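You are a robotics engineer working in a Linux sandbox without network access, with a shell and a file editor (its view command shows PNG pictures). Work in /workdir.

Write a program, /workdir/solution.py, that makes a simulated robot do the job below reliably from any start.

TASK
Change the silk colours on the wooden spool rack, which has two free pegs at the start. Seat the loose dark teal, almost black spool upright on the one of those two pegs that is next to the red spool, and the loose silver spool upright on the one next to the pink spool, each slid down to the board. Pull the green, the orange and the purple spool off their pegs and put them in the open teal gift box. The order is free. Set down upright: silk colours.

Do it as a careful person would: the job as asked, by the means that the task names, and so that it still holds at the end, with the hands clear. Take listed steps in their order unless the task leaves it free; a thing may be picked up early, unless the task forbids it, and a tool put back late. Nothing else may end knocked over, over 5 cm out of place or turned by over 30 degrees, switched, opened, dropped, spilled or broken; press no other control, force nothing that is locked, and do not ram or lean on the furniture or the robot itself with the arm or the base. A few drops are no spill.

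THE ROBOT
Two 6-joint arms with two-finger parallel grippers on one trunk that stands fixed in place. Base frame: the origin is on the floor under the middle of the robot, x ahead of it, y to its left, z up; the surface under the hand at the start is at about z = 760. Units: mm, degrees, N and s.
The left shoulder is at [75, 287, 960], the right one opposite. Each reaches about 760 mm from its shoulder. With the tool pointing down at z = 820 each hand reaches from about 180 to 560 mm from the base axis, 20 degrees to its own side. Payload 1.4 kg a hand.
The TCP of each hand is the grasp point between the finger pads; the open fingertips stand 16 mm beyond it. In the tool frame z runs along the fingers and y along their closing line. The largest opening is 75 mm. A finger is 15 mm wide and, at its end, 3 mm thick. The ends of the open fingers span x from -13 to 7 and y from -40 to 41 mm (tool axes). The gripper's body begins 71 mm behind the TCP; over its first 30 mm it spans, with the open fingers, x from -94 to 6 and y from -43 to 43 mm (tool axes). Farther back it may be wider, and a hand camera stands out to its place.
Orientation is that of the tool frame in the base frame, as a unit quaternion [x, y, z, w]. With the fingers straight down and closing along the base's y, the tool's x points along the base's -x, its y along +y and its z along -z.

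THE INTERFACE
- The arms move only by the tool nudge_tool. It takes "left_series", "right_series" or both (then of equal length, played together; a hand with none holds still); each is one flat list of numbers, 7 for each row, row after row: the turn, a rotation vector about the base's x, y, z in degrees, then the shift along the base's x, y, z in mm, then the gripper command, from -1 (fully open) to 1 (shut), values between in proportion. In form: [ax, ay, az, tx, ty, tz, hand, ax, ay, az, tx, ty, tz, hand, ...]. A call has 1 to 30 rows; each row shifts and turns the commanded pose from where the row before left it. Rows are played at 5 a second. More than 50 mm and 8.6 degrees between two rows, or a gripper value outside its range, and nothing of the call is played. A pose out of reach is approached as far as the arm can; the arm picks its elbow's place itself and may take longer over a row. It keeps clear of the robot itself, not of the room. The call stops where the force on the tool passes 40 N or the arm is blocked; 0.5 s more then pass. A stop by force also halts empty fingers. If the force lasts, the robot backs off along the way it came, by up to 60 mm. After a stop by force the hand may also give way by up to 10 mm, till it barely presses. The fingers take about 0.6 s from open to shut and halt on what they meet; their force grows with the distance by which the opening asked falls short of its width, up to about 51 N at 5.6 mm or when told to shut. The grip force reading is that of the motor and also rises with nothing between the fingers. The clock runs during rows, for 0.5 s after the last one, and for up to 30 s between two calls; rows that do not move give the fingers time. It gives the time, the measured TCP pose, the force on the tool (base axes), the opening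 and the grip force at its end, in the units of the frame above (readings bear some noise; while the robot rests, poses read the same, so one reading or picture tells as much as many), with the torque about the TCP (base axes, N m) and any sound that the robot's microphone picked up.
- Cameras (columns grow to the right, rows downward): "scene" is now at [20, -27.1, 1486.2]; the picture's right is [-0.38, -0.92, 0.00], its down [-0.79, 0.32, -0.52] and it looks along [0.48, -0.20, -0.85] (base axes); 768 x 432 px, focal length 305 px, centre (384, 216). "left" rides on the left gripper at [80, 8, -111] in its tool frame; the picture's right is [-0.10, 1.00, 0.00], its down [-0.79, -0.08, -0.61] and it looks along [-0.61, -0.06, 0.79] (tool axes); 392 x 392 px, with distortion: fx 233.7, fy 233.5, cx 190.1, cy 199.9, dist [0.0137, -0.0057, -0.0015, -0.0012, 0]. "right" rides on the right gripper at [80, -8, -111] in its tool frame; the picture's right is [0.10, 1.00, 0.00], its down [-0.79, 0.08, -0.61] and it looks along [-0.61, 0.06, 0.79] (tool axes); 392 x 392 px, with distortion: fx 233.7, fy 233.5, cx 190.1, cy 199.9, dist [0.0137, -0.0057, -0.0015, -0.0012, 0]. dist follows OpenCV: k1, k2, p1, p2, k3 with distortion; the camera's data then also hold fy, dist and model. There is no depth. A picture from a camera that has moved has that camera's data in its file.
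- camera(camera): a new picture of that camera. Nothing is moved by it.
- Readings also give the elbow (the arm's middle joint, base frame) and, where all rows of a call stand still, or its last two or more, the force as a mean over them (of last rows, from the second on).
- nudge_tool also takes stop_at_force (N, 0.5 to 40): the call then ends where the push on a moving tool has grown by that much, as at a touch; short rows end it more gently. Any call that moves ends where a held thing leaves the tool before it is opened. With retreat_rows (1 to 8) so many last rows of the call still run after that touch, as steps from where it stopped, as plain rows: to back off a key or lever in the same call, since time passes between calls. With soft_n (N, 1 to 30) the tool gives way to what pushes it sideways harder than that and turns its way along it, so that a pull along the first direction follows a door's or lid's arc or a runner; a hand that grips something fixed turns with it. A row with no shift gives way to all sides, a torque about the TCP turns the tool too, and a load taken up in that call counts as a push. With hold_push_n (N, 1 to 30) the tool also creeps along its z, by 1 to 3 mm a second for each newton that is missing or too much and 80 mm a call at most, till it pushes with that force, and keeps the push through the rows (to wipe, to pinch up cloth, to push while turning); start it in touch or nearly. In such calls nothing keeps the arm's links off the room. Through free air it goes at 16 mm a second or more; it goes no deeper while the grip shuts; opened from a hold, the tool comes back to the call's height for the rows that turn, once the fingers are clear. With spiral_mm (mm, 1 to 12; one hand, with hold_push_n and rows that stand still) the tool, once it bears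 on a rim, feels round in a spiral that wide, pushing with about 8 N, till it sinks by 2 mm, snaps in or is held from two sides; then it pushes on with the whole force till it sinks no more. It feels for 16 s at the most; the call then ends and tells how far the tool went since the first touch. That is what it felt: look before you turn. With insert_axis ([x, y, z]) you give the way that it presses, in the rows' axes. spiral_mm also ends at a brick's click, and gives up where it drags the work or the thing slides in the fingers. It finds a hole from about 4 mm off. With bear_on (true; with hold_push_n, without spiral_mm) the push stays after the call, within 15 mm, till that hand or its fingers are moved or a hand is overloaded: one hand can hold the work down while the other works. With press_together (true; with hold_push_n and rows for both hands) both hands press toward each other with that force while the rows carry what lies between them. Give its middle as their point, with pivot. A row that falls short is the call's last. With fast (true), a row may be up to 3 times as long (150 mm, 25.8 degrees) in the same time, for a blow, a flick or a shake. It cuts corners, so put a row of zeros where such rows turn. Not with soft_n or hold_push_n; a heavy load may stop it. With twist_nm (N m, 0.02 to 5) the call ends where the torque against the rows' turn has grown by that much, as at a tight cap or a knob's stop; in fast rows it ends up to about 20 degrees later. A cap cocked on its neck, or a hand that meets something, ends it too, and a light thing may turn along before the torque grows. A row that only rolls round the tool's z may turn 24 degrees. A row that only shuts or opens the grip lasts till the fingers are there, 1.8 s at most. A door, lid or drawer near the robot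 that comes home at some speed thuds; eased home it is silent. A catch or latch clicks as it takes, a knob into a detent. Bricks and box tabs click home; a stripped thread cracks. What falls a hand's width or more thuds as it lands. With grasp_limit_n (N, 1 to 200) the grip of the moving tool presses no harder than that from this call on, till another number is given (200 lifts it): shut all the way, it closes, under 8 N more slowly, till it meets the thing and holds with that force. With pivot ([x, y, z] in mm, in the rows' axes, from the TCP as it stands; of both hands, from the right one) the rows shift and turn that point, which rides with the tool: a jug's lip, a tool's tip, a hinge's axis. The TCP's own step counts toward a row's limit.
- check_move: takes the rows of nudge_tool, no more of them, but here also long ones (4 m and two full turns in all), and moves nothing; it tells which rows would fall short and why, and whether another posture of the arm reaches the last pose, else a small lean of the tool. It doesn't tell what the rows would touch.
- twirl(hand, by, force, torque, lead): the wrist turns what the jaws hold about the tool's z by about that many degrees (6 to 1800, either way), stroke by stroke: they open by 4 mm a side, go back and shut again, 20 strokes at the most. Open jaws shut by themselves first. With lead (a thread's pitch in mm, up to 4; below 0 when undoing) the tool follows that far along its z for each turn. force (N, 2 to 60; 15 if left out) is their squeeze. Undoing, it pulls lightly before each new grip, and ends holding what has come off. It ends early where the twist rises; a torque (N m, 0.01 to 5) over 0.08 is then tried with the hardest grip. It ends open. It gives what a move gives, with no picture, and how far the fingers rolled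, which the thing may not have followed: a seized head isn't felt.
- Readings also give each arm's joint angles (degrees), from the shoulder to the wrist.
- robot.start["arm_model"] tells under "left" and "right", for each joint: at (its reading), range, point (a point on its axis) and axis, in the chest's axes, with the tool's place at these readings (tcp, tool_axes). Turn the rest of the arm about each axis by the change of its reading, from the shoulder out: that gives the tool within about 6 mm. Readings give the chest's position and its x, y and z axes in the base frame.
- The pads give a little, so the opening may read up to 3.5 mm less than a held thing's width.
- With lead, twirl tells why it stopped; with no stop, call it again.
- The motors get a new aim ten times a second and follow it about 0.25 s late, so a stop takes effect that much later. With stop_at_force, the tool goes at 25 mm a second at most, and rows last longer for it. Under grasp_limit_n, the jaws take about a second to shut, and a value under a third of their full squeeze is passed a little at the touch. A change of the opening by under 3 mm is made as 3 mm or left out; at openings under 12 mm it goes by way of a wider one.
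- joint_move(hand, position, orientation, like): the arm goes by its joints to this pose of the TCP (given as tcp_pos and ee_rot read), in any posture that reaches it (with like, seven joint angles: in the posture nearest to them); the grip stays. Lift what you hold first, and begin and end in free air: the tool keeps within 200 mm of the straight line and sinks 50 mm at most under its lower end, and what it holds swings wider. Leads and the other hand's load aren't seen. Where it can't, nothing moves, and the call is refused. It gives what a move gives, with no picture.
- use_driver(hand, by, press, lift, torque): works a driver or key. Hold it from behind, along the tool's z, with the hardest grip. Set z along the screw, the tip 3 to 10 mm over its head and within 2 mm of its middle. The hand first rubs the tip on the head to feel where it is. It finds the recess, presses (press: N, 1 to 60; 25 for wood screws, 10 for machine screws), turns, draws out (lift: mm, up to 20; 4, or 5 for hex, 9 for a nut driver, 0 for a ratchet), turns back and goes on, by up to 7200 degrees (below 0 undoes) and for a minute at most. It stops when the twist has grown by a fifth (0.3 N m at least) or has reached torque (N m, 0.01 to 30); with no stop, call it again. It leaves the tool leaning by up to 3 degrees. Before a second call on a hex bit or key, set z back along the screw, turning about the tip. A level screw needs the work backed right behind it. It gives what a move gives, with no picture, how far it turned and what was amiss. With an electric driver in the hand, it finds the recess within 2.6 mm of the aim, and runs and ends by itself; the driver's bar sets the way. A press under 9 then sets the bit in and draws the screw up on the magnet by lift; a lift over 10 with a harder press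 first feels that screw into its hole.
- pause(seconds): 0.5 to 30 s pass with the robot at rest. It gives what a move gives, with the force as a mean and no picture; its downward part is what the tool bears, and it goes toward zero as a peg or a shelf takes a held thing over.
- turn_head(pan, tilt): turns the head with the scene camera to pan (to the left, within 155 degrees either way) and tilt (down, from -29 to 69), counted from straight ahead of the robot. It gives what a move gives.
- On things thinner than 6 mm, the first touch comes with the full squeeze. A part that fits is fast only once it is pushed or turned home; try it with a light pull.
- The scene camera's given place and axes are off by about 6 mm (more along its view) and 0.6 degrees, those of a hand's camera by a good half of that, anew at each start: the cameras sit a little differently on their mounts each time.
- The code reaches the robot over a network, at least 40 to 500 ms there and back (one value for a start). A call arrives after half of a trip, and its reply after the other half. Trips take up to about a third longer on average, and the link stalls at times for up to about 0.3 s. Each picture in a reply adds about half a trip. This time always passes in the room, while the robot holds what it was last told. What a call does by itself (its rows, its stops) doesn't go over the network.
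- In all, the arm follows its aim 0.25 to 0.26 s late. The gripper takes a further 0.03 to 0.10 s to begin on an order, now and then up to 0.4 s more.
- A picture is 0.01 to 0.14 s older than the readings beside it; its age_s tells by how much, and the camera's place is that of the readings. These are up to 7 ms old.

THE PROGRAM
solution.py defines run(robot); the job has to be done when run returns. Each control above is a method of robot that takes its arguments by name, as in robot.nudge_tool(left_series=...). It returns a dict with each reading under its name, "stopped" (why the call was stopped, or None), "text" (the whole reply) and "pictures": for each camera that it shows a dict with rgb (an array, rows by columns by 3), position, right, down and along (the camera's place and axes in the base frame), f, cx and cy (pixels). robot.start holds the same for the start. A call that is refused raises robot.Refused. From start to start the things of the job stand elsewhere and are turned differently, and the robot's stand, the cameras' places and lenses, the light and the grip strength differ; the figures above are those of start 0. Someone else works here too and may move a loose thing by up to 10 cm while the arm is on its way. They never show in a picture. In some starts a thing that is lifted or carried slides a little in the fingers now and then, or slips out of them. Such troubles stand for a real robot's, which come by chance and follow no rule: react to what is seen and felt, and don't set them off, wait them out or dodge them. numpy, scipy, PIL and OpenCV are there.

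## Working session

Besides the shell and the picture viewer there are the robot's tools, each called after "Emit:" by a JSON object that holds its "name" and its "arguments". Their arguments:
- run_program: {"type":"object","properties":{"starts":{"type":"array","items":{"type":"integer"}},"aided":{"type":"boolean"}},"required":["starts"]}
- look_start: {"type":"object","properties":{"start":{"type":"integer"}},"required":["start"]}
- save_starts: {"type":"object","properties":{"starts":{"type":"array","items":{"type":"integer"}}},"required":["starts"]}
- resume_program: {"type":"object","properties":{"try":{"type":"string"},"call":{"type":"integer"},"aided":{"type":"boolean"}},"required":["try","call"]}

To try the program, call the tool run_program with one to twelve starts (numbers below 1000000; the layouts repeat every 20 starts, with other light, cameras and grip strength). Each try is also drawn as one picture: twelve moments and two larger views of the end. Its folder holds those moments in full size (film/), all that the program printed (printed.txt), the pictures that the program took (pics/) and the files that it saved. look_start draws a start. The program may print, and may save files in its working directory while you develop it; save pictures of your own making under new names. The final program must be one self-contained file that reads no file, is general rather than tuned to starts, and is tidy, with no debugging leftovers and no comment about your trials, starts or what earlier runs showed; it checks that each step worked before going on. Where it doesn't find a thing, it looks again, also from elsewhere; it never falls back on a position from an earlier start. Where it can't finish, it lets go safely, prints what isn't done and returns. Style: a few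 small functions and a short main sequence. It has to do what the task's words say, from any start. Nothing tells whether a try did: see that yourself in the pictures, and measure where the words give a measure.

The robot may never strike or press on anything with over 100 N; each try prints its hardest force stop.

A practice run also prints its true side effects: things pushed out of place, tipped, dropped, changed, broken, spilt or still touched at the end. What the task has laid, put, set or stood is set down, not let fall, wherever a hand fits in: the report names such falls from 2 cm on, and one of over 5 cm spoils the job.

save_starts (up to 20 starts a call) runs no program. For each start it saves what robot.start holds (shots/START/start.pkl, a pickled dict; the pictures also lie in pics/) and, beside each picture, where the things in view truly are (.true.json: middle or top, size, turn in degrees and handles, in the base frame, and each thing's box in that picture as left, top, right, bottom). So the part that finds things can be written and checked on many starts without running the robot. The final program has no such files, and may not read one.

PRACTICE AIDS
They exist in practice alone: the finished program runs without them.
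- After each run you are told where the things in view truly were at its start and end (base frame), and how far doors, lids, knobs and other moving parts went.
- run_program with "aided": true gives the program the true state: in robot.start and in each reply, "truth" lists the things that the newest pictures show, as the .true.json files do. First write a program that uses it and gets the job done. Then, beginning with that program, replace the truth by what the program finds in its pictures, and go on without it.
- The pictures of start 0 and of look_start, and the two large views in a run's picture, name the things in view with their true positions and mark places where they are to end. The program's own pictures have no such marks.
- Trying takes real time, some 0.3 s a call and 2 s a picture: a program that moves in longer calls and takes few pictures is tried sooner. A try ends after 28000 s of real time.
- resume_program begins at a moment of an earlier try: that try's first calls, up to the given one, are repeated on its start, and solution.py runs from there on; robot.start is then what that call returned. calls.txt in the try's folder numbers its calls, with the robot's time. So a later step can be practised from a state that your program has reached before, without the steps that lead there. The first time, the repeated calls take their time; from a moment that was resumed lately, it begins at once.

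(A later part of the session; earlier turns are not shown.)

```bash
cd /workdir && cat src/a_base.py src/b_things.py
```

```text
"""Change the silk colours on the spool rack.

The head camera finds the rack, the spools and the box. Each hand camera then matches their outlines
to correct both their places and the arm's own joint readings. Lengths are mm, angles radians.
"""
from contextlib import suppress
from functools import cached_property

import cv2
import numpy as np
from scipy.linalg import block_diag
from scipy.ndimage import gaussian_filter1d
from scipy.optimize import linear_sum_assignment
from scipy.spatial.transform import Rotation

UP = np.array([0.0, 0.0, 1.0])
TABLE = 760.0
TRAVEL = 915.0  # height of the tool at which a held spool clears everything
BOARD = np.array([300.0, 125.0, 14.0])
SITES = np.array([[x, y, BOARD[2]] for y in (-31, 31) for x in range(-120, 121, 48)])
PEG_RADIUS, PEG_HEIGHT = 3.0, 48.0
SPOOL_HEIGHT, CORE_RADIUS, COLLAR, SHOULDER = 57.0, 10.1, 5.0, 4.0
BOX, WALL, FLOOR = np.array([97.0, 97.0, 73.0]), 2.0, 3.0


class Trouble(Exception):
    """A step did not work as it should."""


def unit(v):
    return v / np.linalg.norm(v, axis=-1, keepdims=True)


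def turn(vector):
    return Rotation.from_rotvec(np.reshape(vector, (-1, 3))).as_matrix().reshape(np.shape(vector) + (3,))


def turn_between(a, b):
    return Rotation.from_matrix(b @ np.swapaxes(a, -1, -2)).as_rotvec()


def apply(rot, vector):
    return np.einsum("...ij,...j->...i", rot, vector)


def leaning(heading, tilt):
    """Orientation of a tool that points down, but tilted towards the heading."""
    return turn(np.multiply.outer(heading, UP)) @ turn([0, np.pi - tilt, 0])


def grid(*axes):
    return np.stack(np.meshgrid(*axes, indexing="ij"), -1).reshape(-1, len(axes))


def ring(radius, height, angles):
    return np.column_stack(np.broadcast_arrays(radius * np.cos(angles), radius * np.sin(angles), height))


# Shapes. An outline is rows of (point, tangent, shift of the point per mm of extra radius).

def line(a, b, count, growth=(0, 0, 0)):
    points = a + (np.arange(count)[:, None] + 0.5) / count * (b - a)
    return np.stack(np.broadcast_arrays(points, unit(b - a), growth), 1)


def arc(radius, height, angles, growth=0):
    return np.stack([ring(radius, height, angles), ring(1, 0, angles + np.pi / 2), ring(growth, 0, angles)], 1)


def flanks(radius, low, high, eye, count, growth=0):
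    half = np.arccos(min(1, radius / np.hypot(*eye[:2])))
    ways = ring(1, 0, np.arctan2(eye[1], eye[0]) + np.array([-half, half]))
    return np.vstack([line(radius * w + low * UP, radius * w + high * UP, count, growth * w) for w in ways])


def distance(excess):
    """Signed distance to a body, from how far a point lies beyond it along each of its axes."""
    return np.linalg.norm(np.maximum(excess, 0), axis=-1) + np.minimum(excess.max(-1), 0)


class Thing:
    """A rigid shape. cov is the uncertainty of its shift, its turn and its radius."""
    radius = 0.0
    drift = np.zeros(7)

    def __init__(self, pos, rot=np.eye(3), doubt=np.zeros(7)):
        self.pos, self.rot, self.cov, self.contents = np.array(pos, float), rot, np.diag(np.square(doubt)), []

    def local(self, points):
        return (points - self.pos) @ self.rot

    def world(self, points):
        return points @ self.rot.T + self.pos

    def move_to(self, pos, rot):
        for thing in self.contents:
            thing.pos = pos + rot @ self.local(thing.pos)
        self.pos, self.rot = pos, rot

    def correct(self, step):
        self.move_to(self.pos + step[:3], turn(step[3:6]) @ self.rot)
        self.radius = self.radius + step[6]


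class Peg(Thing):
    radius, height = PEG_RADIUS, PEG_HEIGHT

    def outline(self, eye):
        return flanks(self.radius, 10, self.height - 2, eye, 6)

    def gap(self, points):
        p = self.local(points)
        return distance(np.stack([np.hypot(p[..., 0], p[..., 1]) - self.radius, p[..., 2] - self.height], -1))

    def hides(self, eye, points):
        eye, way = self.local(eye), (points - eye) @ self.rot + 1e-9
        flat = (way[:, :2] ** 2).sum(1)
        nearest = -way[:, :2] @ eye[:2] / flat
        chord = nearest ** 2 - (eye[:2] @ eye[:2] - (self.radius + 1.5) ** 2) / flat
        half = np.sqrt(np.maximum(chord, 0))
        ends = np.sort((np.array([0, self.height + 1]) - eye[2]) / way[:, 2:], axis=1)
        return np.maximum(nearest - half, ends[:, 0]).clip(0) < np.minimum(nearest + half, ends[:, 1]).clip(None, 1)


class Spool(Peg):
    radius, height = 13.0, SPOOL_HEIGHT
    drift = np.array([0.3, 0.3, 0, 0, 0, 0, 0.05])

    def outline(self, eye):
        facing, spread = np.arctan2(eye[1], eye[0]), np.linspace(-1.1, 1.1, 7)
        slope = np.arctan2(np.hypot(*eye[:2]) * np.cos(spread) - self.radius, eye[2] - COLLAR - SHOULDER)
        foot = self.radius - SHOULDER * (1 - np.cos(slope)), COLLAR - 1 + SHOULDER * (1 - np.sin(slope))
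        return np.vstack([flanks(self.radius, 12, self.height - 12, eye, 7, 1),
                          arc(CORE_RADIUS - 0.6, self.height, facing + spread + np.pi * (eye[2] > self.height)),
                          arc(CORE_RADIUS, self.height - COLLAR, facing + spread),
                          arc(*foot, facing + spread, 1)])

    def gap(self, points):
        """Less a berth, because the least touch of an opening finger tips a spool over."""
        return super().gap(points) - 2

    def cloud(self):
        return self.world(np.vstack([ring(self.radius, h, np.arange(12) * np.pi / 6) for h in (2, self.height)]))

    def waist(self):
        """Points through and closely around the middle, to keep clear of other things."""
        return self.world(np.vstack([ring(r, self.height / 2, np.arange(12) * np.pi / 6) for r in (5, self.radius + 1.5)]))


class Board(Thing):
    size, spacing, clearance = BOARD, 10, 1.7
    insets = 0.7, 0  # how far inside its true place a far and a near top edge shows
    blocks = [(BOARD * [0, 0, 0.5], BOARD / 2)]

    def outline(self, eye):
        x, y, height = self.size / [2, 2, 1]
        corners = np.array([[x, -y, 0], [x, y, 0], [-x, y, 0], [-x, -y, 0]])
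        seen, ends = [eye[0] > x, eye[1] > y, eye[0] < -x, eye[1] < -y], []
        for k, (a, b) in enumerate(zip(corners, np.roll(corners, -1, 0))):
            top = height * UP - self.insets[int(seen[k])] * unit(a + b)
            ends += [(a + top, b + top)] * int(seen[k] or eye[2] > height + 5)
            ends += [(a + self.clearance * UP, b + self.clearance * UP)] * int(seen[k])
            ends += [(a, a + height * UP)] * int(seen[k] != seen[k - 1])
        return np.vstack([line(a, b, int(np.linalg.norm(b - a) / self.spacing)) for a, b in ends])

    def cloud(self):
        return self.world(grid(*[np.linspace(-0.5, 0.5, 9)] * 2, [0, 1]) * self.size)

    def gap(self, points):
        points = self.local(points)
        return np.min([distance(np.abs(points - middle) - half) for middle, half in self.blocks], 0)

    def hides(self, eye, points):
        eye, way = self.local(eye), (points - eye) @ self.rot + 1e-9
        spans = np.array([np.sort([(mid - half - eye) / way, (mid + half - eye) / way], 0) for mid, half in self.blocks])
        return (spans[:, 0].max(-1).clip(0) < spans[:, 1].min(-1).clip(None, 1)).any(0)


class Box(Board):
    size, spacing, clearance, insets = BOX, 7, 0.8, (0.9, 0.3)
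    drift = np.array([0.6, 0.6, 0, 0, 0, 0.008, 0])
    blocks = [(np.r_[side * (BOX[:2] - WALL) / 2, BOX[2] / 2], np.r_[np.where(side, WALL, BOX[:2]), BOX[2]] / 2)
              for side in np.array([[1, 0], [0, 1], [-1, 0], [0, -1]])]

    def gap_inside(self, points):
        """Like gap, for points that may not pass beyond the walls."""
        p = self.local(points)
        return distance(np.stack([BOX[0] / 2 - WALL - np.abs(p[..., :2]).max(-1), p[..., 2] - BOX[2]], -1))


class Fingers(Thing):
    """The gripper in its own frame. Each row of the section is z, back x and thickness of a finger."""
    section = np.array([[16, -3, 2.3], [8, -11, 3.9], [-13, -26.1, 7.3], [-45, -48, 21], [-71, -60, 25]])
    front = 6.2

    def __init__(self, opening):
        super().__init__(np.zeros(3))
        self.half = opening / 2

    def outline(self, eye):
        outer = np.array([[self.front, self.half + thickness, z] for z, _, thickness in self.section[:4]])
        inner = np.array([[-9.2, self.half, 10], [-18.1, self.half, 0], [-26.75, self.half, -14]])
        tip = np.array([[5.2, self.half, 16.3], [5.2, self.half + 2, 16.3]])
        return np.vstack([line(a * mirror, b * mirror, int(np.linalg.norm(b - a) / 3) + 2)
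                          for mirror in ([1, 1, 1], [1, -1, 1]) for edge in (outer, inner, tip)
                          for a, b in zip(edge, edge[1:])])

    def clouds(self):
        z, across, outer = grid(np.r_[16:-30:-4, -35:-72:-9], np.linspace(0, 1, 4), [0, 1]).T
        back, thickness = (np.interp(-z, -self.section[:, 0], self.section[:, k]) for k in (1, 2))
        finger = np.c_[self.front + across * (back - self.front), self.half + outer * thickness, z]
        return finger, finger * [1, -1, 1]
```

```bash
cd /workdir && cat src/d_arm.py
```

```text
# The arms.

class Arm:
    """One arm. error holds the estimated shift of its base and the offsets of its joint readings."""
    used = [0, 1, 3, 4, 5, 6]
    doubt = np.r_[9, 9, 5, np.radians([1.2, 1, 1, 2.5, 2.5, 2.5])]
    drift = np.r_[0.4, 0.4, 0.4, np.radians([0.15, 0.1, 0.1, 0.3, 0.3, 0.4])]
    slack = np.radians([0.12, 0.75, 0.3, 0.2, 0.15, 0.15])  # lead that a joint needs to overcome its friction

    def __init__(self, robot, side):
        self.robot, self.side, start = robot, side, robot.start
        model, chest = start["arm_model"][side], np.array(start["chest axes"])
        self.home, self.limits = np.radians(model["at"])[self.used], np.radians(model["range"])[self.used]
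        self.points = np.array(model["point"])[self.used] @ chest + start["chest position"]
        self.axes = unit(np.array(model["axis"])[self.used] @ chest)
        self.tcp = np.array(model["tcp"]) @ chest + start["chest position"]
        self.tool = Rotation.from_matrix((np.array(model["tool_axes"]) @ chest).T).as_matrix()
        self.forget()
        self.read(start)
        self.command = self.last_look = self.joints
        self.grip, self.parked = -1.0, False
        self.held = self.held_name = self.as_gripped = None
        (tcp, tool), (pos, rot) = self.pose(), camera_pose(start["pictures"][side])
        self.mount = (pos - tcp) @ tool, tool.T @ rot, np.diag(np.r_[3, 3, 3, np.radians([0.3] * 3)] ** 2)

    def forget(self):
        self.error, self.cov, self.oriented = np.zeros(9), np.diag(self.doubt ** 2), False

    def forward(self, joints):
        """Position, orientation and Jacobian of the tool."""
        rot, shift, axes, points = np.eye(3), np.zeros(3), [], []
        for k, (axis, point) in enumerate(zip(self.axes, self.points)):
            step = turn((joints - self.home)[..., k, None] * axis)
            shift, rot = shift + apply(rot, point - step @ point), rot @ step
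            axes.append(rot @ axis)
            points.append(rot @ point + shift)
        pos = rot @ self.tcp + shift
        jac = np.stack([np.concatenate([np.cross(a, pos - p), a], -1) for a, p in zip(axes, points)], -1)
        return pos, rot @ self.tool, jac

    def inverse(self, pos, rot):
        """Joint readings for rows of poses, and the degrees that each leaves to the limits (below 0: not reached)."""
        low, high = self.limits.T + np.radians([[3], [-3]])
        low[2] = np.radians(23)  # the elbow stays bent
        weight, joints = np.array([1, 1, 1, 200, 200, 200]), np.tile(self.joints, (len(pos), 1))
        for _ in range(16):
            p, r, jac = self.forward(joints + self.error[3:])
            miss, jac = weight * np.c_[pos - self.error[:3] - p, turn_between(r, rot)], weight[:, None] * jac
            if np.abs(miss).max() < 0.03:
                break
            step = np.linalg.solve(jac.mT @ jac + 30 * np.eye(6), jac.mT @ miss[..., None])[..., 0]
            joints = np.clip(joints + step / np.maximum(1, np.abs(step).max(1, keepdims=True) / 0.5), low, high)
        spare = np.degrees(np.minimum(joints - low, high - joints).min(1))
        return joints, np.where(np.linalg.norm(miss, axis=1) < 2, spare, -1)

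    def read(self, reply):
        joints = np.radians(reply[self.side + "_joint angles"])[self.used]
        pos, _, jac = self.forward(joints)
        self.joints = joints + np.linalg.pinv(jac[:3]) @ (reply[self.side + "_tcp_pos"] - pos)
        self.opening = reply[self.side + "_opening"]

    def pose(self):
        pos, rot, _ = self.forward(self.joints + self.error[3:])
        return pos + self.error[:3], rot

    def bearing(self, pos):
        return np.arctan2(pos[1] - self.points[0, 1], pos[0] - self.points[0, 0])

    def distance(self, pos):
        return np.linalg.norm((pos - self.error[:3] - self.points[0])[..., :2], axis=-1)

    def play(self, commands, **options):
        pos, rot, _ = self.forward(np.vstack([self.command, commands]))
        rows = np.c_[np.degrees(turn_between(rot[:-1], rot[1:])), np.diff(pos, axis=0), np.full(len(commands), self.grip)]
        for k in range(0, len(rows), 30):
            reply = self.robot.nudge_tool(**{self.side + "_series": rows[k:k + 30].ravel().tolist()}, **options)
            self.read(reply)
            if reply["stopped"]:
                self.command = self.joints
                raise Trouble(f"the {self.side} arm stopped: {reply['stopped']}")
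        self.command = commands[-1]

    def move(self, pos, rot, speed=20):
        """One straight move of about speed mm a row; the command leads each joint the way it turns."""
        (here, facing), self.parked = self.pose(), False
        twist = turn_between(facing, rot)
        count = int(1.3 * max(np.linalg.norm(pos - here), 280 * np.linalg.norm(twist)) / speed + 1.5)
        share = np.r_[1:count + 1, count][:, None] / count
        share -= 0.1 * np.sin(2 * np.pi * share)
        joints, spare = self.inverse(here + share * (pos - here), turn(share * twist) @ facing)
        if spare[-1] < 0:
            raise Trouble(f"a place is out of the {self.side} arm's reach")
        leads = [np.clip(self.command - self.joints, -0.04, 0.04)]
        for step in np.diff(joints, axis=0, prepend=[self.joints]):
            leads.append(np.clip(leads[-1] + 4 * step, np.minimum(leads[-1], -self.slack), np.maximum(leads[-1], self.slack)))
        self.play(joints + leads[1:])

    def settle(self, pos, rot, within=1.0, tries=4):
        """Move until the tool has arrived, sideways by within mm and in height by twice that."""
        for _ in range(tries):
            miss = pos - self.pose()[0]
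            if np.hypot(*miss[:2]) < within and abs(miss[2]) < 2 * within:
                break
            self.move(pos, rot)

    def glide(self, pos, rot, stage):
        """Go up or down to the pose in stages, each of which undoes the sideways stray of the last."""
        height = self.pose()[0][2]
        for z in np.linspace(height, pos[2], int(abs(pos[2] - height) / stage) + 2)[1:]:
            self.move(np.r_[pos[:2], z], rot, speed=6)
            if z < height and self.pose()[0][2] > z + 10:
                self.play(self.joints[None])
                raise Trouble(f"the {self.side} hand's way down is blocked")

    def rise(self):
        pos, rot = self.pose()
        for _ in range(3):
            if self.pose()[0][2] < TRAVEL - 8:
                self.move(np.r_[pos[:2], TRAVEL], rot, speed=12)

    def park(self):
        """Go out to the side, clear of the other arm and of the head camera's view."""
        if not self.parked:
            side = np.sign(self.points[0, 1])
            self.rise()
            self.move(np.array([200, 430 * side, 1000]), leaning(side * np.pi / 4, 0), speed=30)
            self.parked = True

    def set_opening(self, opening, **options):
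        self.grip = float(np.clip(1 - opening / 37.5, -1, 1))
        self.play(np.tile(self.command, (3, 1)), **options)

    def cloud(self, opening):
        """Points on the fingers, the gripper's body and the hand camera, in the tool frame."""
        body = grid([-90, -40, 6], np.linspace(-45, 45, 6), [-71, -100])
        ball = unit(grid([-1, 0, 1], [-1, 0, 1], [-1, -0.3, 0.3, 1]))
        return np.vstack([*Fingers(opening).clouds(), body, self.mount[0] - 12 * self.mount[1][:, 2] + 27 * ball])

    def follow_held(self, view):
        """Find how the held spool has slid since it was gripped or, if that fits much better, how it has swung."""
        held, (pos, rot), ways = self.held, self.as_gripped, np.zeros((3, 7))
        ways[:, :3], ways[2, 4] = (rot[:, 2], rot[:, 0], np.cross([0, 1, 0], pos)), 1
        poses = {0.4: (held.pos, held.rot)}
        for spread, handicap in (([9, 1, 0.02], 0), ([9, 2, 0.2], 0.15)):
            held.pos, held.rot, held.cov = pos, rot, ways.T * np.square(spread) @ ways
            fit = view.match([held], search=True).get(held, 0)
            poses[fit - handicap] = held.pos, held.rot
        held.pos, held.rot = poses[max(poses)]

    def look(self, things):
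        """Take a picture and correct the camera's mount, the held spool, the arm and the things by it."""
        view = View(self.robot.camera(camera=self.side)["pictures"][self.side]).place(*self.mount)
        fingers = Fingers(self.opening)
        if self.opening > 30 and not self.held:
            view.match([fingers], search=not self.oriented)
            self.mount = view.pos, view.rot, view.cov + np.diag([0.04] * 3 + [1e-7] * 3)
        for cloud in (*fingers.clouds(), grid([-80, 8], [-70, 70], [-71, -95])):
            view.cover(cloud)
        if self.held and self.pose()[0][2] > TRAVEL - 45:
            self.follow_held(view.place(*self.mount[:2], np.zeros((6, 6))))
        if self.held:
            view.cover(self.held.cloud())
        travel, self.last_look = np.degrees(np.abs(self.joints - self.last_look).max()), self.joints
        drift = self.drift * min(1 + travel / 15, 4)
        pos, rot, jac = self.forward(self.joints + self.error[3:])
        lever = rot @ self.mount[0]
        jac[:3] += np.cross(jac[3:].T, lever).T
        view.place(pos + self.error[:3] + lever, rot @ self.mount[1], self.cov + np.diag(drift ** 2), np.c_[np.eye(6, 3), jac])
        for thing in things:
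            thing.cov = thing.cov + np.diag(thing.drift ** 2)
        fits = view.match(things, search=True)
        self.error, self.cov, self.oriented = self.error + view.error, view.cov, True
        return fits
```

```bash
cd /workdir && cat src/g_task.py
```

```text
# The job.

SEATS = {"teal": "red", "silver": "pink"}  # each loose spool and the neighbour of its peg
GIFTS = ("purple", "orange", "green")
HEAD_POSES = [(0, 56), (18, 52), (-18, 60)]
SEEN = 0.5  # share of an outline that must fit
GRIP = 25  # N
HELD_OFFSET = 1.2  # how far ahead of its place a spool sits in the fingers, per radian of tilt
TIGHT = -2.0  # the least room that the hand makes do with
EASY_REACH, FAR_REACH = 610, 635  # distances of the box from an arm's base


class Bench:
    """The arms and all that is known about the things in front of them."""

    def __init__(self, robot):
        self.robot, self.arms = robot, [Arm(robot, "left"), Arm(robot, "right")]
        self.board = self.box = self.box_home = self.bare = None
        self.pegs, self.spools, self.site_of, self.stale = [], {}, {}, True

    def things(self, but=None):
        """All things, except those that stand where but does."""
        things = [self.board, self.box, *self.pegs, *self.spools.values()]
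        return [t for t in things if not but or np.linalg.norm(t.pos - but.pos) > 9]

    def holder(self, name):
        return next((arm for arm in self.arms if arm.held and arm.held_name == name), None)

    def box_arm(self):
        return min(self.arms, key=lambda arm: arm.distance(self.box.pos))

    def goal(self, name):
        return self.box if name in GIFTS else self.pegs[self.site_of[name]]

    def done(self, name):
        if name in GIFTS:
            return name in self.spools and self.spools[name] in self.box.contents
        return name in self.spools and np.linalg.norm(self.spools[name].pos - self.goal(name).pos) < 7

    # Looking

    def survey(self):
        """Free the hands and find everything anew with the head camera, from other head poses if need be."""
        for arm in self.arms:
            if arm.opening < 15:
                arm.held = None
            if arm.grip == 1 and not arm.held:
                arm.set_opening(arm.opening + 12)
            arm.park()
        for pan, tilt in HEAD_POSES:
            self.robot.turn_head(pan=pan, tilt=tilt)
            picture = self.robot.camera(camera="scene")["pictures"]["scene"]
            view = View(picture).place(*camera_pose(picture), np.zeros((6, 6)))
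            try:
                self.survey_rack(view)
                self.survey_table(view)
            except Trouble as trouble:
                print("Looking again, since", trouble)
                continue
            self.stale = False
            if all(name in self.spools or self.holder(name) for name in (*SEATS, *GIFTS)):
                return
        if self.stale:
            raise Trouble("the rack and the box were not found")

    def survey_rack(self, view):
        board = find_block(view, Board)
        align(board, self.board or board, 2)
        if not self.board or np.abs(board.cloud() - self.board.cloud()).max() > 8:
            self.board, self.pegs = Board(board.pos, board.rot), [Peg(pos) for pos in board.world(SITES)]
            for arm in self.arms:
                arm.forget()
        spools = spools_on(self.board)
        view.place(view.pos, view.rot, np.diag([6, 6, 8, 0.01, 0.01, 0.01]) ** 2)
        fits = view.match([self.board] + spools)
        view.cov[:] = 0
        view.rgb *= np.float32(LIT_WOOD / np.percentile(sample(view.rgb, view.project(self.board.cloud()[1::2])), 75, axis=0))
        colours = np.array([thread_colour(view, spool) for spool in spools])
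        ground = np.minimum(unlike(colours, COLOURS["wood"], 1), unlike(colours, table_colour(view, self.board), 0))
        emptiness = 1.1 - np.array([fits.get(spool, 0) for spool in spools]) - ground.clip(0, 0.7)
        self.site_of = self.site_of or name_sites(colours, emptiness)
        names = {site: name for name, site in self.site_of.items()}
        racked = {names.get(k, k): spool for k, spool in enumerate(spools) if emptiness[k] < 0 and not self.holder(names.get(k))}
        self.spools = racked | {name: self.spools[name] for name in GIFTS if self.done(name)}

    def survey_table(self, view):
        box = find_block(view, Box)
        self.box = self.box or box
        align(box, self.box, 4)
        self.box.move_to(box.pos, box.rot)
        self.box.cov = np.diag([4, 4, 0, 0, 0, 0.03, 0]) ** 2
        for thing in (self.board, box, *self.spools.values()):
            view.cover(thing.cloud(), 1)
        for name in (*SEATS, *GIFTS):
            if name not in self.spools and not self.holder(name) and (spool := find_spool(view, name, self.board.pos)):
                spool.cov = np.diag([3, 3, 0, 0, 0, 0, 0.6]) ** 2
                self.spools[name] = spool
        self.bare = free_table(view, self.board, box)

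    def check(self, arm, target=None):
        """Look with the hand camera and make sure that the things, above all the target, are where they should be."""
        fits = arm.look(self.things())
        if np.median(list(fits.values()) or 1) < SEEN:
            arm.forget()
            raise Trouble("the hand camera shows something else than expected")
        if fits.get(target, 1) < SEEN - 0.1:
            raise Trouble(f"the {type(target).__name__.lower()} is not where it should be")
        return fits

    def overlook(self, arm, thing):
        """Check with the hand camera from where it sees the thing from above."""
        heading, reach = arm.bearing(thing.pos), min(arm.distance(thing.pos) - 105, 540)
        arm.rise()
        arm.move(np.r_[arm.points[0, :2], 0] + ring(reach, 950, heading)[0], leaning(heading, np.radians(30)))
        return self.check(arm, thing)

    def call_in(self, arm):
        """Park the other arm, and let this one take its bearings from the rack as it comes in."""
        for other in self.arms:
            if other is not arm:
                other.park()
        if arm.parked or not arm.oriented:
            self.overlook(arm, self.board)

    def inspect_box(self):
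        """The names of the spools in the box that are seen to stand upright."""
        self.call_in(self.box_arm())
        for spool in self.box.contents:
            spool.cov = np.diag([3, 3, 0, 0, 0, 0, 0.2]) ** 2
        fits = self.overlook(self.box_arm(), self.box)
        return [name for name in GIFTS if self.done(name) and fits.get(self.spools[name], 1) > SEEN]

    # Handling

    def approach(self, arm, aim, target, heights, last_tries=3):
        """Come down on the pose aim(), which follows the estimates, lining up above each of these heights."""
        pos, rot = aim()
        arm.rise()
        arm.settle(np.r_[pos[:2], TRAVEL], rot, within=4)
        for stage, height in enumerate(heights):
            for _ in range(3 if stage < 2 else 1):
                self.check(arm, target)
                pos, rot = aim()
                miss = np.linalg.norm((pos - arm.pose()[0])[:2])
                arm.settle(np.r_[pos[:2], min(arm.pose()[0][2], TRAVEL)], rot, within=1.2)
                if miss < 3:
                    break
            arm.glide(pos + height * UP, rot, 14)
            arm.settle(pos + height * UP, rot, within=1.2, tries=3 if height else last_tries)

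    def take(self, arm, name, grasp, heading):
        spool = self.spools[name]
        self.call_in(arm)
        arm.set_opening(2 * spool.radius + TAKE_PLAY)
        self.approach(arm, lambda: tool_pose(grasp, spool.pos, heading), spool, (25 + SPOOL_HEIGHT / 2, 25, 0))
        self.check(arm, spool)
        arm.set_opening(0, grasp_limit_n=GRIP)
        if abs(arm.opening - 2 * spool.radius) > 5:
            raise Trouble(f"the fingers missed the {name} spool")
        pos, rot = arm.pose()
        foot = spool.pos + ring(HELD_OFFSET * np.arccos(-rot[2, 2]), 0, heading)[0]
        held = Spool((foot - pos) @ rot * [1, 0, 1], rot.T @ turn(heading * UP))
        held.radius, arm.held, arm.held_name, arm.as_gripped = spool.radius, held, name, (held.pos, held.rot)
        del self.spools[name]
        arm.glide(pos + 55 * UP, rot, 11)
        arm.rise()

    def put(self, arm, base, foot, heading):
        """Stand the held spool on foot, which belongs to base: a peg, the box or, for the table, the board."""
        name, spot = arm.held_name, base.local(foot)
        heights = {Peg: (72, 56, 25, 0), Box: (80, 45, 18, 0), Board: (40, 12, 0)}[type(base)]
        self.approach(arm, lambda: tool_pose(arm.held, base.world(spot) - UP, heading), self.box if base is self.box else None, heights, 1)
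        pos, rot = arm.pose()
        spool = Spool(np.r_[(pos + rot @ arm.held.pos)[:2], foot[2]], doubt=[2, 2, 0, 0, 0, 0, 0.2])
        spool.radius, arm.held, self.spools[name] = arm.held.radius, None, spool
        arm.set_opening(arm.opening + RELEASE_PLAY)
        self.box.contents += [spool] * (base is self.box)
        arm.glide(pos + 33 * UP, rot, 11)
        arm.rise()
        self.check(arm, spool)

    def slide_box(self, arm, shift):
        """Pinch a wall of the box, slide it over the table and see where it got to."""
        self.call_in(arm)
        space, grip, facing = best_pinch(self.box, arm, shift, self.things())
        if space < TIGHT:
            raise Trouble("the box cannot be held")
        arm.set_opening(PINCH_OPENING)
        self.approach(arm, lambda: (self.box.world(grip), self.box.rot @ facing), self.box, (48, 24, 0))
        arm.set_opening(0, grasp_limit_n=GRIP)
        if not WALL / 4 < arm.opening < 2 * WALL:
            raise Trouble("the fingers missed the wall of the box")
        pos, rot = arm.pose()
        for share in [*np.linspace(0, 1, int(np.linalg.norm(shift) / 15) + 2)[1:], 1]:
            arm.move(pos + share * shift, rot, speed=4)
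        arm.set_opening(PINCH_OPENING - 10)
        arm.glide(pos + shift + 33 * UP, rot, 11)
        self.survey()

    def let_go(self, arm):
        """Stand whatever is still held on the table, if need be by touch, and take the hand away."""
        if arm.held:
            with suppress(Trouble):
                self.call_in(arm)
            pos, rot = tool_pose(arm.held, *best_spot(arm, arm.held, self.table_spots(), TAKE_PLAY, self.things())[1:])
            arm.rise()
            arm.move(np.r_[pos[:2], TRAVEL], rot)
            with suppress(Trouble):
                arm.glide(pos - 3 * UP, rot, 14)
            arm.held = None
        if arm.grip == 1:
            arm.set_opening(arm.opening + 12)
        arm.park()

    # Deciding

    def spot_for(self, name, arm, grasp, things):
        """Room, foot and heading for the spool at its goal."""
        if name in GIFTS:
            return best_spot_in(self.box, arm, grasp, things, len(GIFTS) - len(self.box.contents) - 1)
        peg = self.goal(name)
        return best_spot(arm, grasp, peg.pos[None], RELEASE_PLAY + 5, [t for t in things if t is not peg])

    def table_spots(self):
        """Free places near the rack at which a spool can change hands."""
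        feet = self.board.world(grid(np.arange(-150, 151, 30), [-130, -110, 110, 130], [0]))
        return feet[(read_map(self.bare, feet) > 30) & (np.min([t.gap(feet + 10 * UP) for t in self.things()], 0) > 45)]

    def pick_up(self, name):
        """Take the spool so that it can go to its goal, or else give the table spots at which to grasp it anew."""
        if name not in self.spools:
            raise Trouble(f"the {name} spool is not to be seen")
        spool, things = self.spools[name], self.things(but=self.spools[name])
        grasps = {(arm, tilt): grasp_at(tilt, 10 if name in GIFTS else 18, spool.radius) for arm in self.arms for tilt in TILTS}
        takes = {way: best_spot(way[0], grasp, spool.pos[None], TAKE_PLAY, things) for way, grasp in grasps.items()}
        puts = {way: self.spot_for(name, way[0], grasp, things)[0] for way, grasp in grasps.items()}
        onward, relay = easiest(puts), None
        if puts[onward] < TIGHT:
            raise Trouble(f"there is no room for the {name} spool")
        rooms = {way: min(takes[way][0] - 1, puts[way]) for way in grasps}
        if max(rooms.values()) < min(1, puts[onward] - 1):
            relay = self.table_spots()
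            relay = relay[rate_spots(onward[0], grasps[onward], relay, TAKE_PLAY, things)[1].max(0) > 5]
            rooms = {way: min(takes[way][0], best_spot(way[0], grasp, relay, TAKE_PLAY, things)[0]) for way, grasp in grasps.items()}
        way = easiest(rooms)
        if rooms[way] < TIGHT:
            raise Trouble(f"the {name} spool is out of reach")
        self.take(way[0], name, grasps[way], takes[way][2])
        return relay

    def deliver(self, name):
        """Bring the spool to its goal, by way of the table if no one grasp serves both ends."""
        for _ in range(3):
            if self.done(name):
                return
            for arm in self.arms:
                if not arm.oriented:
                    self.call_in(arm)
            if name in GIFTS and not self.holder(name):
                self.fetch_box()
            relay = None if self.holder(name) else self.pick_up(name)
            arm = self.holder(name)
            self.call_in(arm)
            space, *place = self.spot_for(name, arm, arm.held, self.things())
            if relay is None and space > TIGHT:
                self.put(arm, self.goal(name), *place)
            else:
                feet = self.table_spots() if relay is None else relay
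                self.put(arm, self.board, *best_spot(arm, arm.held, feet, TAKE_PLAY, self.things())[1:])
        if not self.done(name):
            raise Trouble(f"the {name} spool did not get to its place")

    def fetch_box(self):
        """Slide a far box over the bare table, by as little as will do, to where an arm can stand spools in it."""
        arm = self.box_arm()
        if arm.distance(self.box.pos) < FAR_REACH:
            return
        shifts = grid(*[np.arange(-180, 181, 8)] * 2, [0])
        shifts = shifts[arm.distance(self.box.pos + shifts) < arm.distance(self.box.pos) - 15]
        costs = np.linalg.norm(shifts, axis=1) + 4 * np.maximum(arm.distance(self.box.pos + shifts), EASY_REACH)
        others = [t for t in self.things() if t not in (self.box, *self.box.contents)]
        gaps = [min(t.gap(self.box.cloud()).min() - 1, 12) for t in others]
        for shift in shifts[costs.argsort()]:
            swept = np.vstack([self.box.cloud() + share * shift for share in (0.2, 0.4, 0.7, 1)])
            if read_map(self.bare, swept).min() > 0 and all(t.gap(swept).min() > gap for t, gap in zip(others, gaps)):
                self.box_home = self.box.pos if self.box_home is None else self.box_home
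                return self.slide_box(arm, shift)

    def box_astray(self):
        return self.box_home is not None and bool(np.linalg.norm(self.box_home - self.box.pos) > 35)

    def return_box(self):
        """Slide the box back to about where it stood."""
        if self.box_astray():
            way = self.box_home - self.box.pos
            self.slide_box(self.box_arm(), way - 18 * unit(way))
        if self.box_astray():
            raise Trouble("the box did not get back to its place")


def easiest(rooms):
    """Of the ways (arm, tilt) with room enough, the one whose camera looks down best."""
    return max(rooms, key=lambda way: min(rooms[way], 6) - 3 * abs(way[1] - 0.25))


def name_sites(colours, emptiness):
    """The sites of the spools that the task names, and the free sites that the loose ones go to."""
    names, free = [*SEATS.values(), *GIFTS], np.flatnonzero(emptiness > 0)
    cost = np.array([unlike(colours, COLOURS[name]) for name in names])
    rows, sites = linear_sum_assignment(cost)
    if len(free) != len(SEATS) or cost[rows, sites].max() > 0.6:
        raise Trouble("the spools on the rack are not clear")
    site_of = dict(zip(names, sites))
    apart = [np.linalg.norm(SITES[free] - SITES[site_of[neighbour]], axis=1) for neighbour in SEATS.values()]
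    return site_of | dict(zip(SEATS, free[linear_sum_assignment(apart)[1]]))


def persist(bench, step, *arguments):
    """Do a step, looking at everything anew after each trouble."""
    for _ in range(4):
        try:
            if bench.stale:
                bench.survey()
            return step(*arguments)
        except (Trouble, bench.robot.Refused) as trouble:
            print("Starting afresh, since", trouble)
            bench.stale = True


def run(robot):
    bench, names = Bench(robot), (*SEATS, *GIFTS)
    for _ in range(3):
        for name in names:
            persist(bench, bench.deliver, name)
            if arm := bench.holder(name):
                persist(bench, bench.let_go, arm)
        persist(bench, bench.survey)
        if all(map(bench.done, names)):
            break
    persist(bench, bench.return_box)
    placed = [*filter(bench.done, SEATS), *(persist(bench, bench.inspect_box) or [])]
    for arm in bench.arms:
        with suppress(Trouble, robot.Refused):
            bench.let_go(arm)
    undone = [f"standing the {name} spool in its place" for name in names if name not in placed]
    undone += ["putting the box back"] * bench.box_astray()
    print("Not done: " + ", ".join(undone) if undone else "All five spools are in their places.")
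```

```bash
cd /workdir && cat src/c_vision.py src/e_survey.py src/f_plan.py
```

```text
# Matching outlines to pictures.

BLOOM = 0.35  # pixels by which an edge shows shifted towards its darker side


def sample(image, pixels):
    flat = pixels.astype(np.float32).reshape(-1, pixels.shape[-2], 2)
    values = cv2.remap(image, flat[..., 0], flat[..., 1], cv2.INTER_LINEAR, borderMode=cv2.BORDER_REPLICATE)
    return values.reshape(pixels.shape[:-1] + image.shape[2:])


def camera_pose(picture):
    axes = np.array([picture["right"], picture["down"], picture["along"]]).T
    return np.array(picture["position"], float), Rotation.from_matrix(axes).as_matrix()


class View:
    """An undistorted picture and the uncertain pose of its camera."""

    def __init__(self, picture):
        self.f, self.centre = picture["f"], np.array([picture["cx"], picture["cy"]])
        rgb = np.ascontiguousarray(picture["rgb"])
        if "dist" in picture:
            lens, ideal = (np.array([[self.f, 0, self.centre[0]], [0, fy, self.centre[1]], [0, 0, 1]])
                           for fy in (picture["fy"], self.f))
            maps = cv2.initUndistortRectifyMap(lens, np.array(picture["dist"], float), None, ideal, rgb.shape[1::-1], cv2.CV_32F)
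            rgb = cv2.remap(rgb, *maps, cv2.INTER_LINEAR, borderMode=cv2.BORDER_REPLICATE)
        self.rgb, self.covered = rgb.astype(np.float32), np.zeros(rgb.shape[:2], np.uint8)

    def place(self, pos, rot, cov, jac=np.eye(6)):
        """cov belongs to the errors that shift and turn the camera by jac."""
        self.pos, self.rot, self.cov, self.jac, self.error = pos, rot, cov, jac, np.zeros(len(cov))
        return self

    def correct(self, step):
        twist = self.jac @ step
        self.pos, self.rot, self.error = self.pos + twist[:3], turn(twist[3:]) @ self.rot, self.error + step

    def project(self, points):
        seen = (points - self.pos) @ self.rot
        return self.f * seen[..., :2] / np.maximum(seen[..., 2:], 1) + self.centre

    def cover(self, points, margin=4):
        hull = cv2.convexHull(self.project(points).round().astype(np.int32))
        cv2.fillPoly(self.covered, [hull], 1)
        cv2.polylines(self.covered, [hull], True, 1, 2 * margin)

    def outlines(self, things):
        """The visible outline rows, their owners, their pixels and their normals in the picture."""
        parts = [t.outline(t.local(self.pos)) @ t.rot.T + np.outer([1, 0, 0], t.pos) for t in things]
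        rows, owner = np.vstack(parts), np.repeat(np.arange(len(parts)), [len(p) for p in parts])
        pixels = self.project(rows[:, 0])
        seen = ((pixels > 5) & (pixels < np.array(self.covered.shape[::-1]) - 6)).all(1)
        seen &= (rows[:, 0] - self.pos) @ self.rot[:, 2] > 30
        seen[seen] = self.covered[tuple(pixels[seen, ::-1].astype(int).T)] == 0
        for k, thing in enumerate(things):
            others = seen & (owner != k)
            if others.any():
                seen[others] = ~thing.hides(self.pos, rows[others, 0])
        rows, owner, pixels = rows[seen], owner[seen], pixels[seen]
        return rows, owner, pixels, unit(self.project(rows[:, 0] + 0.1 * rows[:, 1]) - pixels)[:, ::-1] * [1, -1]

    def contrast(self, pixels, normals, reach):
        """Edge strength along the normals, with changes of colour counting more than changes of light."""
        steps = np.arange(-reach - 3, reach + 3.1, 0.5)
        lines, along = pixels[:, None] + steps[:, None] * normals[:, None], normals[:, None, ::-1] * [1.5, -1.5]
        colour = sum(sample(self.rgb, lines + k * along) for k in (-1, 0, 1)) / 3 + 20
        change = gaussian_filter1d(colour, 1.4, axis=1, order=1) / gaussian_filter1d(colour, 10, axis=1)
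        return steps[6:-6], 2 * np.linalg.norm(change - 0.6 * change.mean(2, keepdims=True), axis=2)[:, 6:-6]

    def nearest_edges(self, pixels, normals, window):
        steps, strength = self.contrast(pixels, normals, np.ceil(2 * window))
        before, here, after = strength[:, :-2], strength[:, 1:-1], strength[:, 2:]
        scores = here * (here > before) * (here >= after) * np.exp(-0.5 * (steps[1:-1] / window) ** 2)
        best = np.arange(len(scores)), scores.argmax(1)
        fraction = (0.25 * (before - after) / (before + after - 2 * here - 1e-9))[best].clip(-0.25, 0.25)
        offset = steps[1:-1][best[1]] + fraction
        ahead, behind = (sample(self.rgb, pixels + (offset[:, None] + k) * normals).mean(1) + 10 for k in (2, -2))
        return offset + BLOOM * np.tanh(3 * np.log(ahead / behind)), scores[best]

    def slopes(self, things, rows, owner, normals):
        """How far each outline point moves along its normal per error of the camera and of the things."""
        points = rows[:, 0]
        seen = (points - self.pos) @ self.rot
        pull = np.c_[normals, -(normals * seen[:, :2]).sum(1) / seen[:, 2]] * self.f / seen[:, 2:] @ self.rot.T
        twist, growth = np.cross(points, pull), (pull * rows[:, 2]).sum(1)
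        columns = [-np.c_[pull, twist - np.cross(self.pos, pull)] @ self.jac]
        for thing in things:
            moves = np.array([t is thing or t in thing.contents for t in things])[owner]
            columns.append(np.c_[pull, twist - np.cross(thing.pos, pull), growth] * moves[:, None])
        return np.hstack(columns)

    def match(self, things, search=False):
        """Correct the camera and the things; gives the share of each one's visible outline that fits."""
        parts = [self] + things
        bounds = np.cumsum([0] + [len(p.cov) for p in parts])
        root = block_diag(*[np.linalg.cholesky(p.cov + 1e-12 * np.eye(len(p.cov))) for p in parts])
        total = np.zeros(len(root))
        for window in [0] * int(search) + [6, 4, 3, 2, 2, 1.5, 1.5]:
            rows, owner, pixels, normals = self.outlines(things)
            if len(rows) < 6:
                return {}
            slopes = self.slopes(things, rows, owner, normals) @ root
            if window:
                offset, strength = self.nearest_edges(pixels, normals, window)
                weight = np.minimum(strength / 0.08, 1) ** 2 / (1 + (2 * offset / window) ** 2) / (0.4 * window) ** 2
                cov = np.linalg.inv(slopes.T @ (slopes * weight[:, None]) + np.eye(len(root)))
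                step = cov @ (slopes.T @ (weight * offset) - total)
            else:
                step = self.search(pixels, normals, [self.slopes(things, rows, owner, 0 * normals + way) @ root
                                                     for way in np.eye(2)])
            total += step
            for part, a, b in zip(parts, bounds, bounds[1:]):
                part.correct(root[a:b] @ step)
        for part, a, b in zip(parts, bounds, bounds[1:]):
            part.cov = root[a:b] @ cov @ root[a:b].T
        fits = (np.abs(offset) < 1) * np.minimum(strength / 0.08, 1)
        return {thing: fits[owner == k].mean() for k, thing in enumerate(things) if (owner == k).sum() >= 6}

    @cached_property
    def edge_maps(self):
        """How much the edges of eight directions stand out, at four degrees of blur."""
        colour = np.log(cv2.GaussianBlur(self.rgb, (0, 0), 1) + 20)
        down, right = np.gradient(colour - 0.6 * colour.mean(2, keepdims=True), axis=(0, 1))
        edges = np.dstack([np.linalg.norm(x * right + y * down, axis=2).clip(0, 0.1)
                           for x, y, _ in np.float32(ring(1, 0, np.arange(8) * np.pi / 8))])
        usual = cv2.GaussianBlur(edges, (0, 0), 9)
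        inside = np.pad(self.covered[1:-1, 1:-1] == 0, 1)[..., None]
        return [(cv2.GaussianBlur(edges, (0, 0), blur) - usual) * inside for blur in (3, 2, 1.2, 0.7)]

    def search(self, pixels, normals, slopes):
        """Coarse to fine search, among many guesses, for the errors that put the outlines on the strongest edges."""
        sector = np.round(np.arctan2(normals[:, 1], normals[:, 0]) * 8 / np.pi).astype(int) % 8
        _, gains, ways = np.linalg.svd(np.vstack(slopes), full_matrices=False)
        ways, random = ways[:6], np.random.default_rng(0)
        moves, corner = np.float32([ways @ s.T for s in slopes]), np.array(self.covered.shape[::-1]) - 1
        guesses = np.zeros((int(np.clip(4 * gains[0] / np.sqrt(len(pixels)), 8, 60)), len(ways)))
        for edges, spread, count in zip(self.edge_maps, (1.1, 0.35, 0.15, 0.06), (250, 60, 40, 30)):
            trials = np.float32(guesses[:, None] + spread * random.standard_normal((len(guesses), count, len(ways))))
            trials[:, 0] = guesses
            x, y = ((trials @ moves[k] + np.float32(pixels[:, k] + 0.5)).clip(0, corner[k]).astype(int) for k in (0, 1))
            scores = 15 * edges[y, x, sector].sum(2) - (trials ** 2).sum(2) / 2
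            guesses = trials[np.arange(len(trials)), scores.argmax(1)]
        return guesses[scores.max(1).argmax()] @ ways


# Finding things with the head camera.

CELL = 3.0
AREA = np.arange(150, 850, CELL), np.arange(-650, 650, CELL)
LIT_WOOD = np.array([200, 184, 133])
COLOURS = {"red": (49, 4, 3), "pink": (60, 15, 28), "green": (6, 32, 4), "orange": (65, 23, 1), "purple": (28, 6, 31),
           "teal": (4, 56, 48), "silver": (36, 33, 28), "wood": (112, 93, 60)}  # in shade, where lit wood is LIT_WOOD


def unlike(rgb, other, brightness=0.5):
    """How much two colours differ; their brightness counts only in part."""
    ratio = np.log(np.add(rgb, 10.0) / np.add(other, 10.0))
    return np.linalg.norm(ratio - (1 - brightness) * ratio.mean(-1, keepdims=True), axis=-1)


def from_above(view, image, height):
    """The image as a map of the level plane at this height."""
    return sample(image, view.project(grid(*AREA, [height])).reshape(len(AREA[0]), -1, 2))


def read_map(values, points):
    return sample(values, (points[..., 1::-1] - [AREA[1][0], AREA[0][0]]) / CELL)


def peaks(scores, count, apart):
    """The cells of the highest separate peaks of a map, with their places on the table."""
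    cells = np.argwhere(scores == cv2.dilate(scores, np.ones((2 * int(apart / CELL) + 1,) * 2)))
    cells = cells[np.argsort(-scores[tuple(cells.T)])[:count]]
    return [((i, j), np.array([AREA[0][i], AREA[1][j], TABLE])) for i, j in cells]


def fit_of(view, thing):
    return view.match([thing], search=True).get(thing, 0)


def spools_on(board):
    return [Spool(pos, doubt=[1.8, 1.8, 0, 0, 0, 0, 0.6]) for pos in board.world(SITES)]


def rectangles(view, size):
    """Maps of how well the edges in the picture frame the top of a block of this size, and at which yaw."""
    top = np.log(cv2.GaussianBlur(from_above(view, view.rgb, TABLE + size[2]), (0, 0), 1) + 20)
    slopes = np.stack(np.gradient(top - 0.6 * top.mean(2, keepdims=True), axis=(0, 1)), -1)
    offsets, maps = grid(*[np.arange(-55, 56) * CELL] * 2).reshape(111, 111, 2), []
    yaws = np.radians(np.arange(0, 90 if size[0] == size[1] else 180, 3))
    for rot in np.float32(turn(np.outer(yaws, UP))[:, :2, :2]):
        edges, local, sides = np.linalg.norm(slopes @ rot, axis=2).clip(0, 0.06), offsets @ rot, []
        for k, sign in ((0, -1), (0, 1), (1, -1), (1, 1)):
            side = np.exp(-((local[..., k] - sign * size[k] / 2) / CELL) ** 2) * (np.abs(local[..., 1 - k]) < size[1 - k] / 2)
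            sides.append(cv2.filter2D(edges[..., k] - edges[..., 1 - k], -1, side / side.sum()))
        maps.append(np.mean(sides, 0) + np.min(sides, 0))
    return np.max(maps, 0), yaws[np.argmax(maps, 0)]


def find_block(view, kind):
    """Of the rectangles in the picture, the one that the whole outline of the box, or the board with its spools, fits."""
    scores, yaws = rectangles(view, kind.size)
    blocks = {kind(pos, turn(yaws[cell] * UP), [4, 4, 0, 0, 0, 0.04, 0]): scores[cell] for cell, pos in peaks(scores, 8, 15)}
    fits = {block: fit_of(view, block) for block in blocks}
    if kind is Board:
        fits = {board: np.sqrt(fit * np.mean([0, *view.match(spools_on(board)).values()])) for board, fit in fits.items()}
    block = max(blocks, key=lambda b: blocks[b] * fits[b] ** 2)
    if fits[block] < 0.6:
        raise Trouble(f"the {kind.__name__.lower()} is not to be seen")
    return block


def align(block, old, ways):
    """Of the ways in which a symmetric block looks the same, take the one nearest to its old turn."""
    block.rot = max(block.rot @ turn(np.outer(np.arange(ways), 2 * np.pi / ways * UP)), key=lambda r: (r * old.rot).sum())


def thread_colour(view, spool):
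    eye = spool.local(view.pos)
    angles = np.arctan2(eye[1], eye[0]) + np.linspace(-0.5, 0.5, 5)
    points = spool.world(np.vstack([ring(12, height, angles) for height in range(20, 42, 3)]))
    return np.median(sample(view.rgb, view.project(points)), 0)


def find_spool(view, name, near):
    """The spool of this colour that stands on the table within 350 mm of near, or None."""
    alike = np.float32(np.exp(-(unlike(view.rgb, COLOURS[name]) / 0.35) ** 2) * (view.covered == 0))
    likeness = sum(from_above(view, alike, TABLE + height) for height in (10, 20, 30))
    likeness *= np.hypot(AREA[0][:, None] - near[0], AREA[1] - near[1]) < 350
    scores = {}
    for _, pos in peaks(cv2.GaussianBlur(likeness, (0, 0), 2) - cv2.GaussianBlur(likeness, (0, 0), 6), 8, 12):
        spool = Spool(pos, doubt=[5, 5, 0, 0, 0, 0, 0.7])
        scores[spool] = fit_of(view, spool) - 0.7 * unlike(thread_colour(view, spool), COLOURS[name])
    return max(scores, key=scores.get) if max(scores.values()) > 0.6 else None


def table_colour(view, board):
    return np.median(sample(view.rgb, view.project(board.world(ring(0.8, 0, np.arange(200) / 32) * BOARD))), 0)


def free_table(view, board, box):
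    """A map of how far the bare table top reaches around each place; the box counts as bare."""
    top = cv2.GaussianBlur(from_above(view, view.rgb, TABLE), (0, 0), 1.5)
    view.covered[:] = 0
    view.cover(box.cloud(), 2)
    bare = (unlike(top, table_colour(view, board), 0) < 0.22) | (from_above(view, view.covered, TABLE) > 0)
    return CELL * cv2.distanceTransform(np.uint8(bare), cv2.DIST_L2, 5)


# Choosing how to hold things. A grasp is the pose of the spool in the tool frame.

TILTS = np.radians(np.arange(5, 62, 4))
TURNS = np.radians(np.arange(-60, 61, 12))
GRASP_POINT = np.array([0, 0, 6.0])
TAKE_PLAY, RELEASE_PLAY, PINCH_OPENING = 16, 4.5, 26
AMPLE, UNREACHABLE = 10.0, -99.0


def grasp_at(tilt, depth, radius):
    """The grasp with the tool tilted from the spool's axis, at a depth below its top."""
    rot = leaning(0, tilt).T
    grasp = Spool(GRASP_POINT - (SPOOL_HEIGHT - depth) * rot[:, 2], rot)
    grasp.radius = radius
    return grasp


def tool_pose(grasp, foot, heading):
    """Where the tool has to be for the grasped spool to stand upright on foot."""
    rot = turn(np.multiply.outer(heading, UP)) @ grasp.rot.T
    return foot - rot @ grasp.pos, rot


def room(arm, pos, rot, cloud, things):
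    """For rows of tool poses, how far the cloud stays from the things, and the arm from its limits on the way down."""
    result, spare = np.full(len(pos), UNREACHABLE), arm.inverse(pos * [1, 1, 0] + TRAVEL * UP, rot)[1]
    if (able := spare > 0).any():
        spare[able] = np.minimum(spare[able], arm.inverse(pos[able], rot[able])[1])
    able = spare > 0
    points = pos[able, None] + cloud @ rot[able].mT
    low, gaps = points[..., 2] < TABLE + BOX[2] + AMPLE, np.minimum(points[..., 2] - TABLE, AMPLE)
    if low.any():
        middle = pos[able].mean(0)
        near = [t for t in things if t.gap(middle) < 200 + np.abs(pos[able] - middle).max()]
        gaps[low] = np.min([t.gap(points[low]) for t in near] + [gaps[low]], 0)
    result[able] = np.minimum(gaps.min(1, initial=AMPLE), spare[able] / 2 - 3)
    return result


def rate_spots(arm, grasp, feet, play, things):
    """Headings, and the room that the hand has with each (rows) at each foot (columns)."""
    headings = arm.bearing(feet.mean(0)) + TURNS
    pos, rot = tool_pose(grasp, np.tile(feet, (len(TURNS), 1)), np.repeat(headings, len(feet)))
    cloud = np.vstack([arm.cloud(2 * grasp.radius + play), grasp.waist()])
    rooms = room(arm, pos, rot, cloud, things).reshape(len(TURNS), -1)
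    return headings, np.minimum(rooms, AMPLE - 2 * np.abs(TURNS)[:, None])


def best_spot(arm, grasp, feet, play, things):
    """The room, the foot and the heading of the best of these places."""
    if not len(feet):
        raise Trouble("there is no free place on the table")
    headings, rooms = rate_spots(arm, grasp, feet, play, things)
    h, k = np.unravel_index(rooms.argmax(), rooms.shape)
    return rooms[h, k], feet[k], headings[h]


def best_spot_in(box, arm, grasp, things, more):
    """Like best_spot inside the box, but leaving the most room for so many more spools (two at most)."""
    half = 6 if more else 10
    cells, pitch = grid(*[np.arange(-half, half + 1)] * 2), 30 / half
    feet = box.world(np.c_[pitch * cells, np.full(len(cells), FLOOR)])
    headings, rooms = rate_spots(arm, grasp, feet, RELEASE_PLAY, things)
    cloud = np.vstack([*Fingers(2 * grasp.radius + RELEASE_PLAY).clouds(), grasp.waist()])
    clouds = [pos + cloud @ rot.T for pos, rot in zip(*tool_pose(grasp, np.zeros(3), headings))]
    clouds = [points[points[:, 2] < BOX[2] + AMPLE] for points in clouds]
    rooms = np.minimum(rooms, [box.gap_inside(feet[:, None] + points).min(1) for points in clouds])
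    alone = outlook = rooms.max(0)
    if more and alone.max() > UNREACHABLE:
        apart = pitch * grid(*[np.arange(-2 * half, 2 * half + 1)] * 2, [0]) @ box.rot.T
        index = (cells[None] - cells[:, None] + 2 * half) @ [4 * half + 1, 1]
        beside = [grasp.gap(grasp.world(apart[:, None] + points)).min(1)[index] for points in clouds]
        second = np.float32(np.minimum(beside, rooms[:, None]))  # heading, earlier foot, later foot
        pairs = second.max(0)
        if more > 1:
            pairs = np.minimum(pairs, [np.minimum(second[:, [k]], second).max((0, 2)) for k in range(len(feet))])
        outlook = np.minimum(alone, pairs.max(1))
    k = (outlook + 0.05 * alone).argmax()
    return outlook[k], feet[k], headings[rooms[:, k].argmax()]


def best_pinch(box, arm, shift, things):
    """The room and the tool pose, in the box's frame, to hold a wall with before and after the shift."""
    way, side, along, tilt = grid(np.arange(4) * np.pi / 2, [-1, 1], np.arange(-36, 10, 4), np.radians(np.arange(9, 70, 4))).T
    rot = np.array([leaning(*angles) for angles in zip(way, tilt)])
    pos = apply(turn(np.outer(way, UP)), np.c_[along, side * (BOX[1] - WALL) / 2, 0 * way + BOX[2] - 7]) - rot @ GRASP_POINT
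    others = [t for t in things if t not in (box, *box.contents)]
    rooms = np.minimum(room(arm, box.world(pos), box.rot @ rot, arm.cloud(PINCH_OPENING), things),
                       room(arm, box.world(pos) + shift, box.rot @ rot, arm.cloud(PINCH_OPENING), others))
    best = (np.minimum(rooms, 5) - 2 * tilt - 0.02 * np.abs(along)).argmax()
    return rooms[best], pos[best], rot[best]
```

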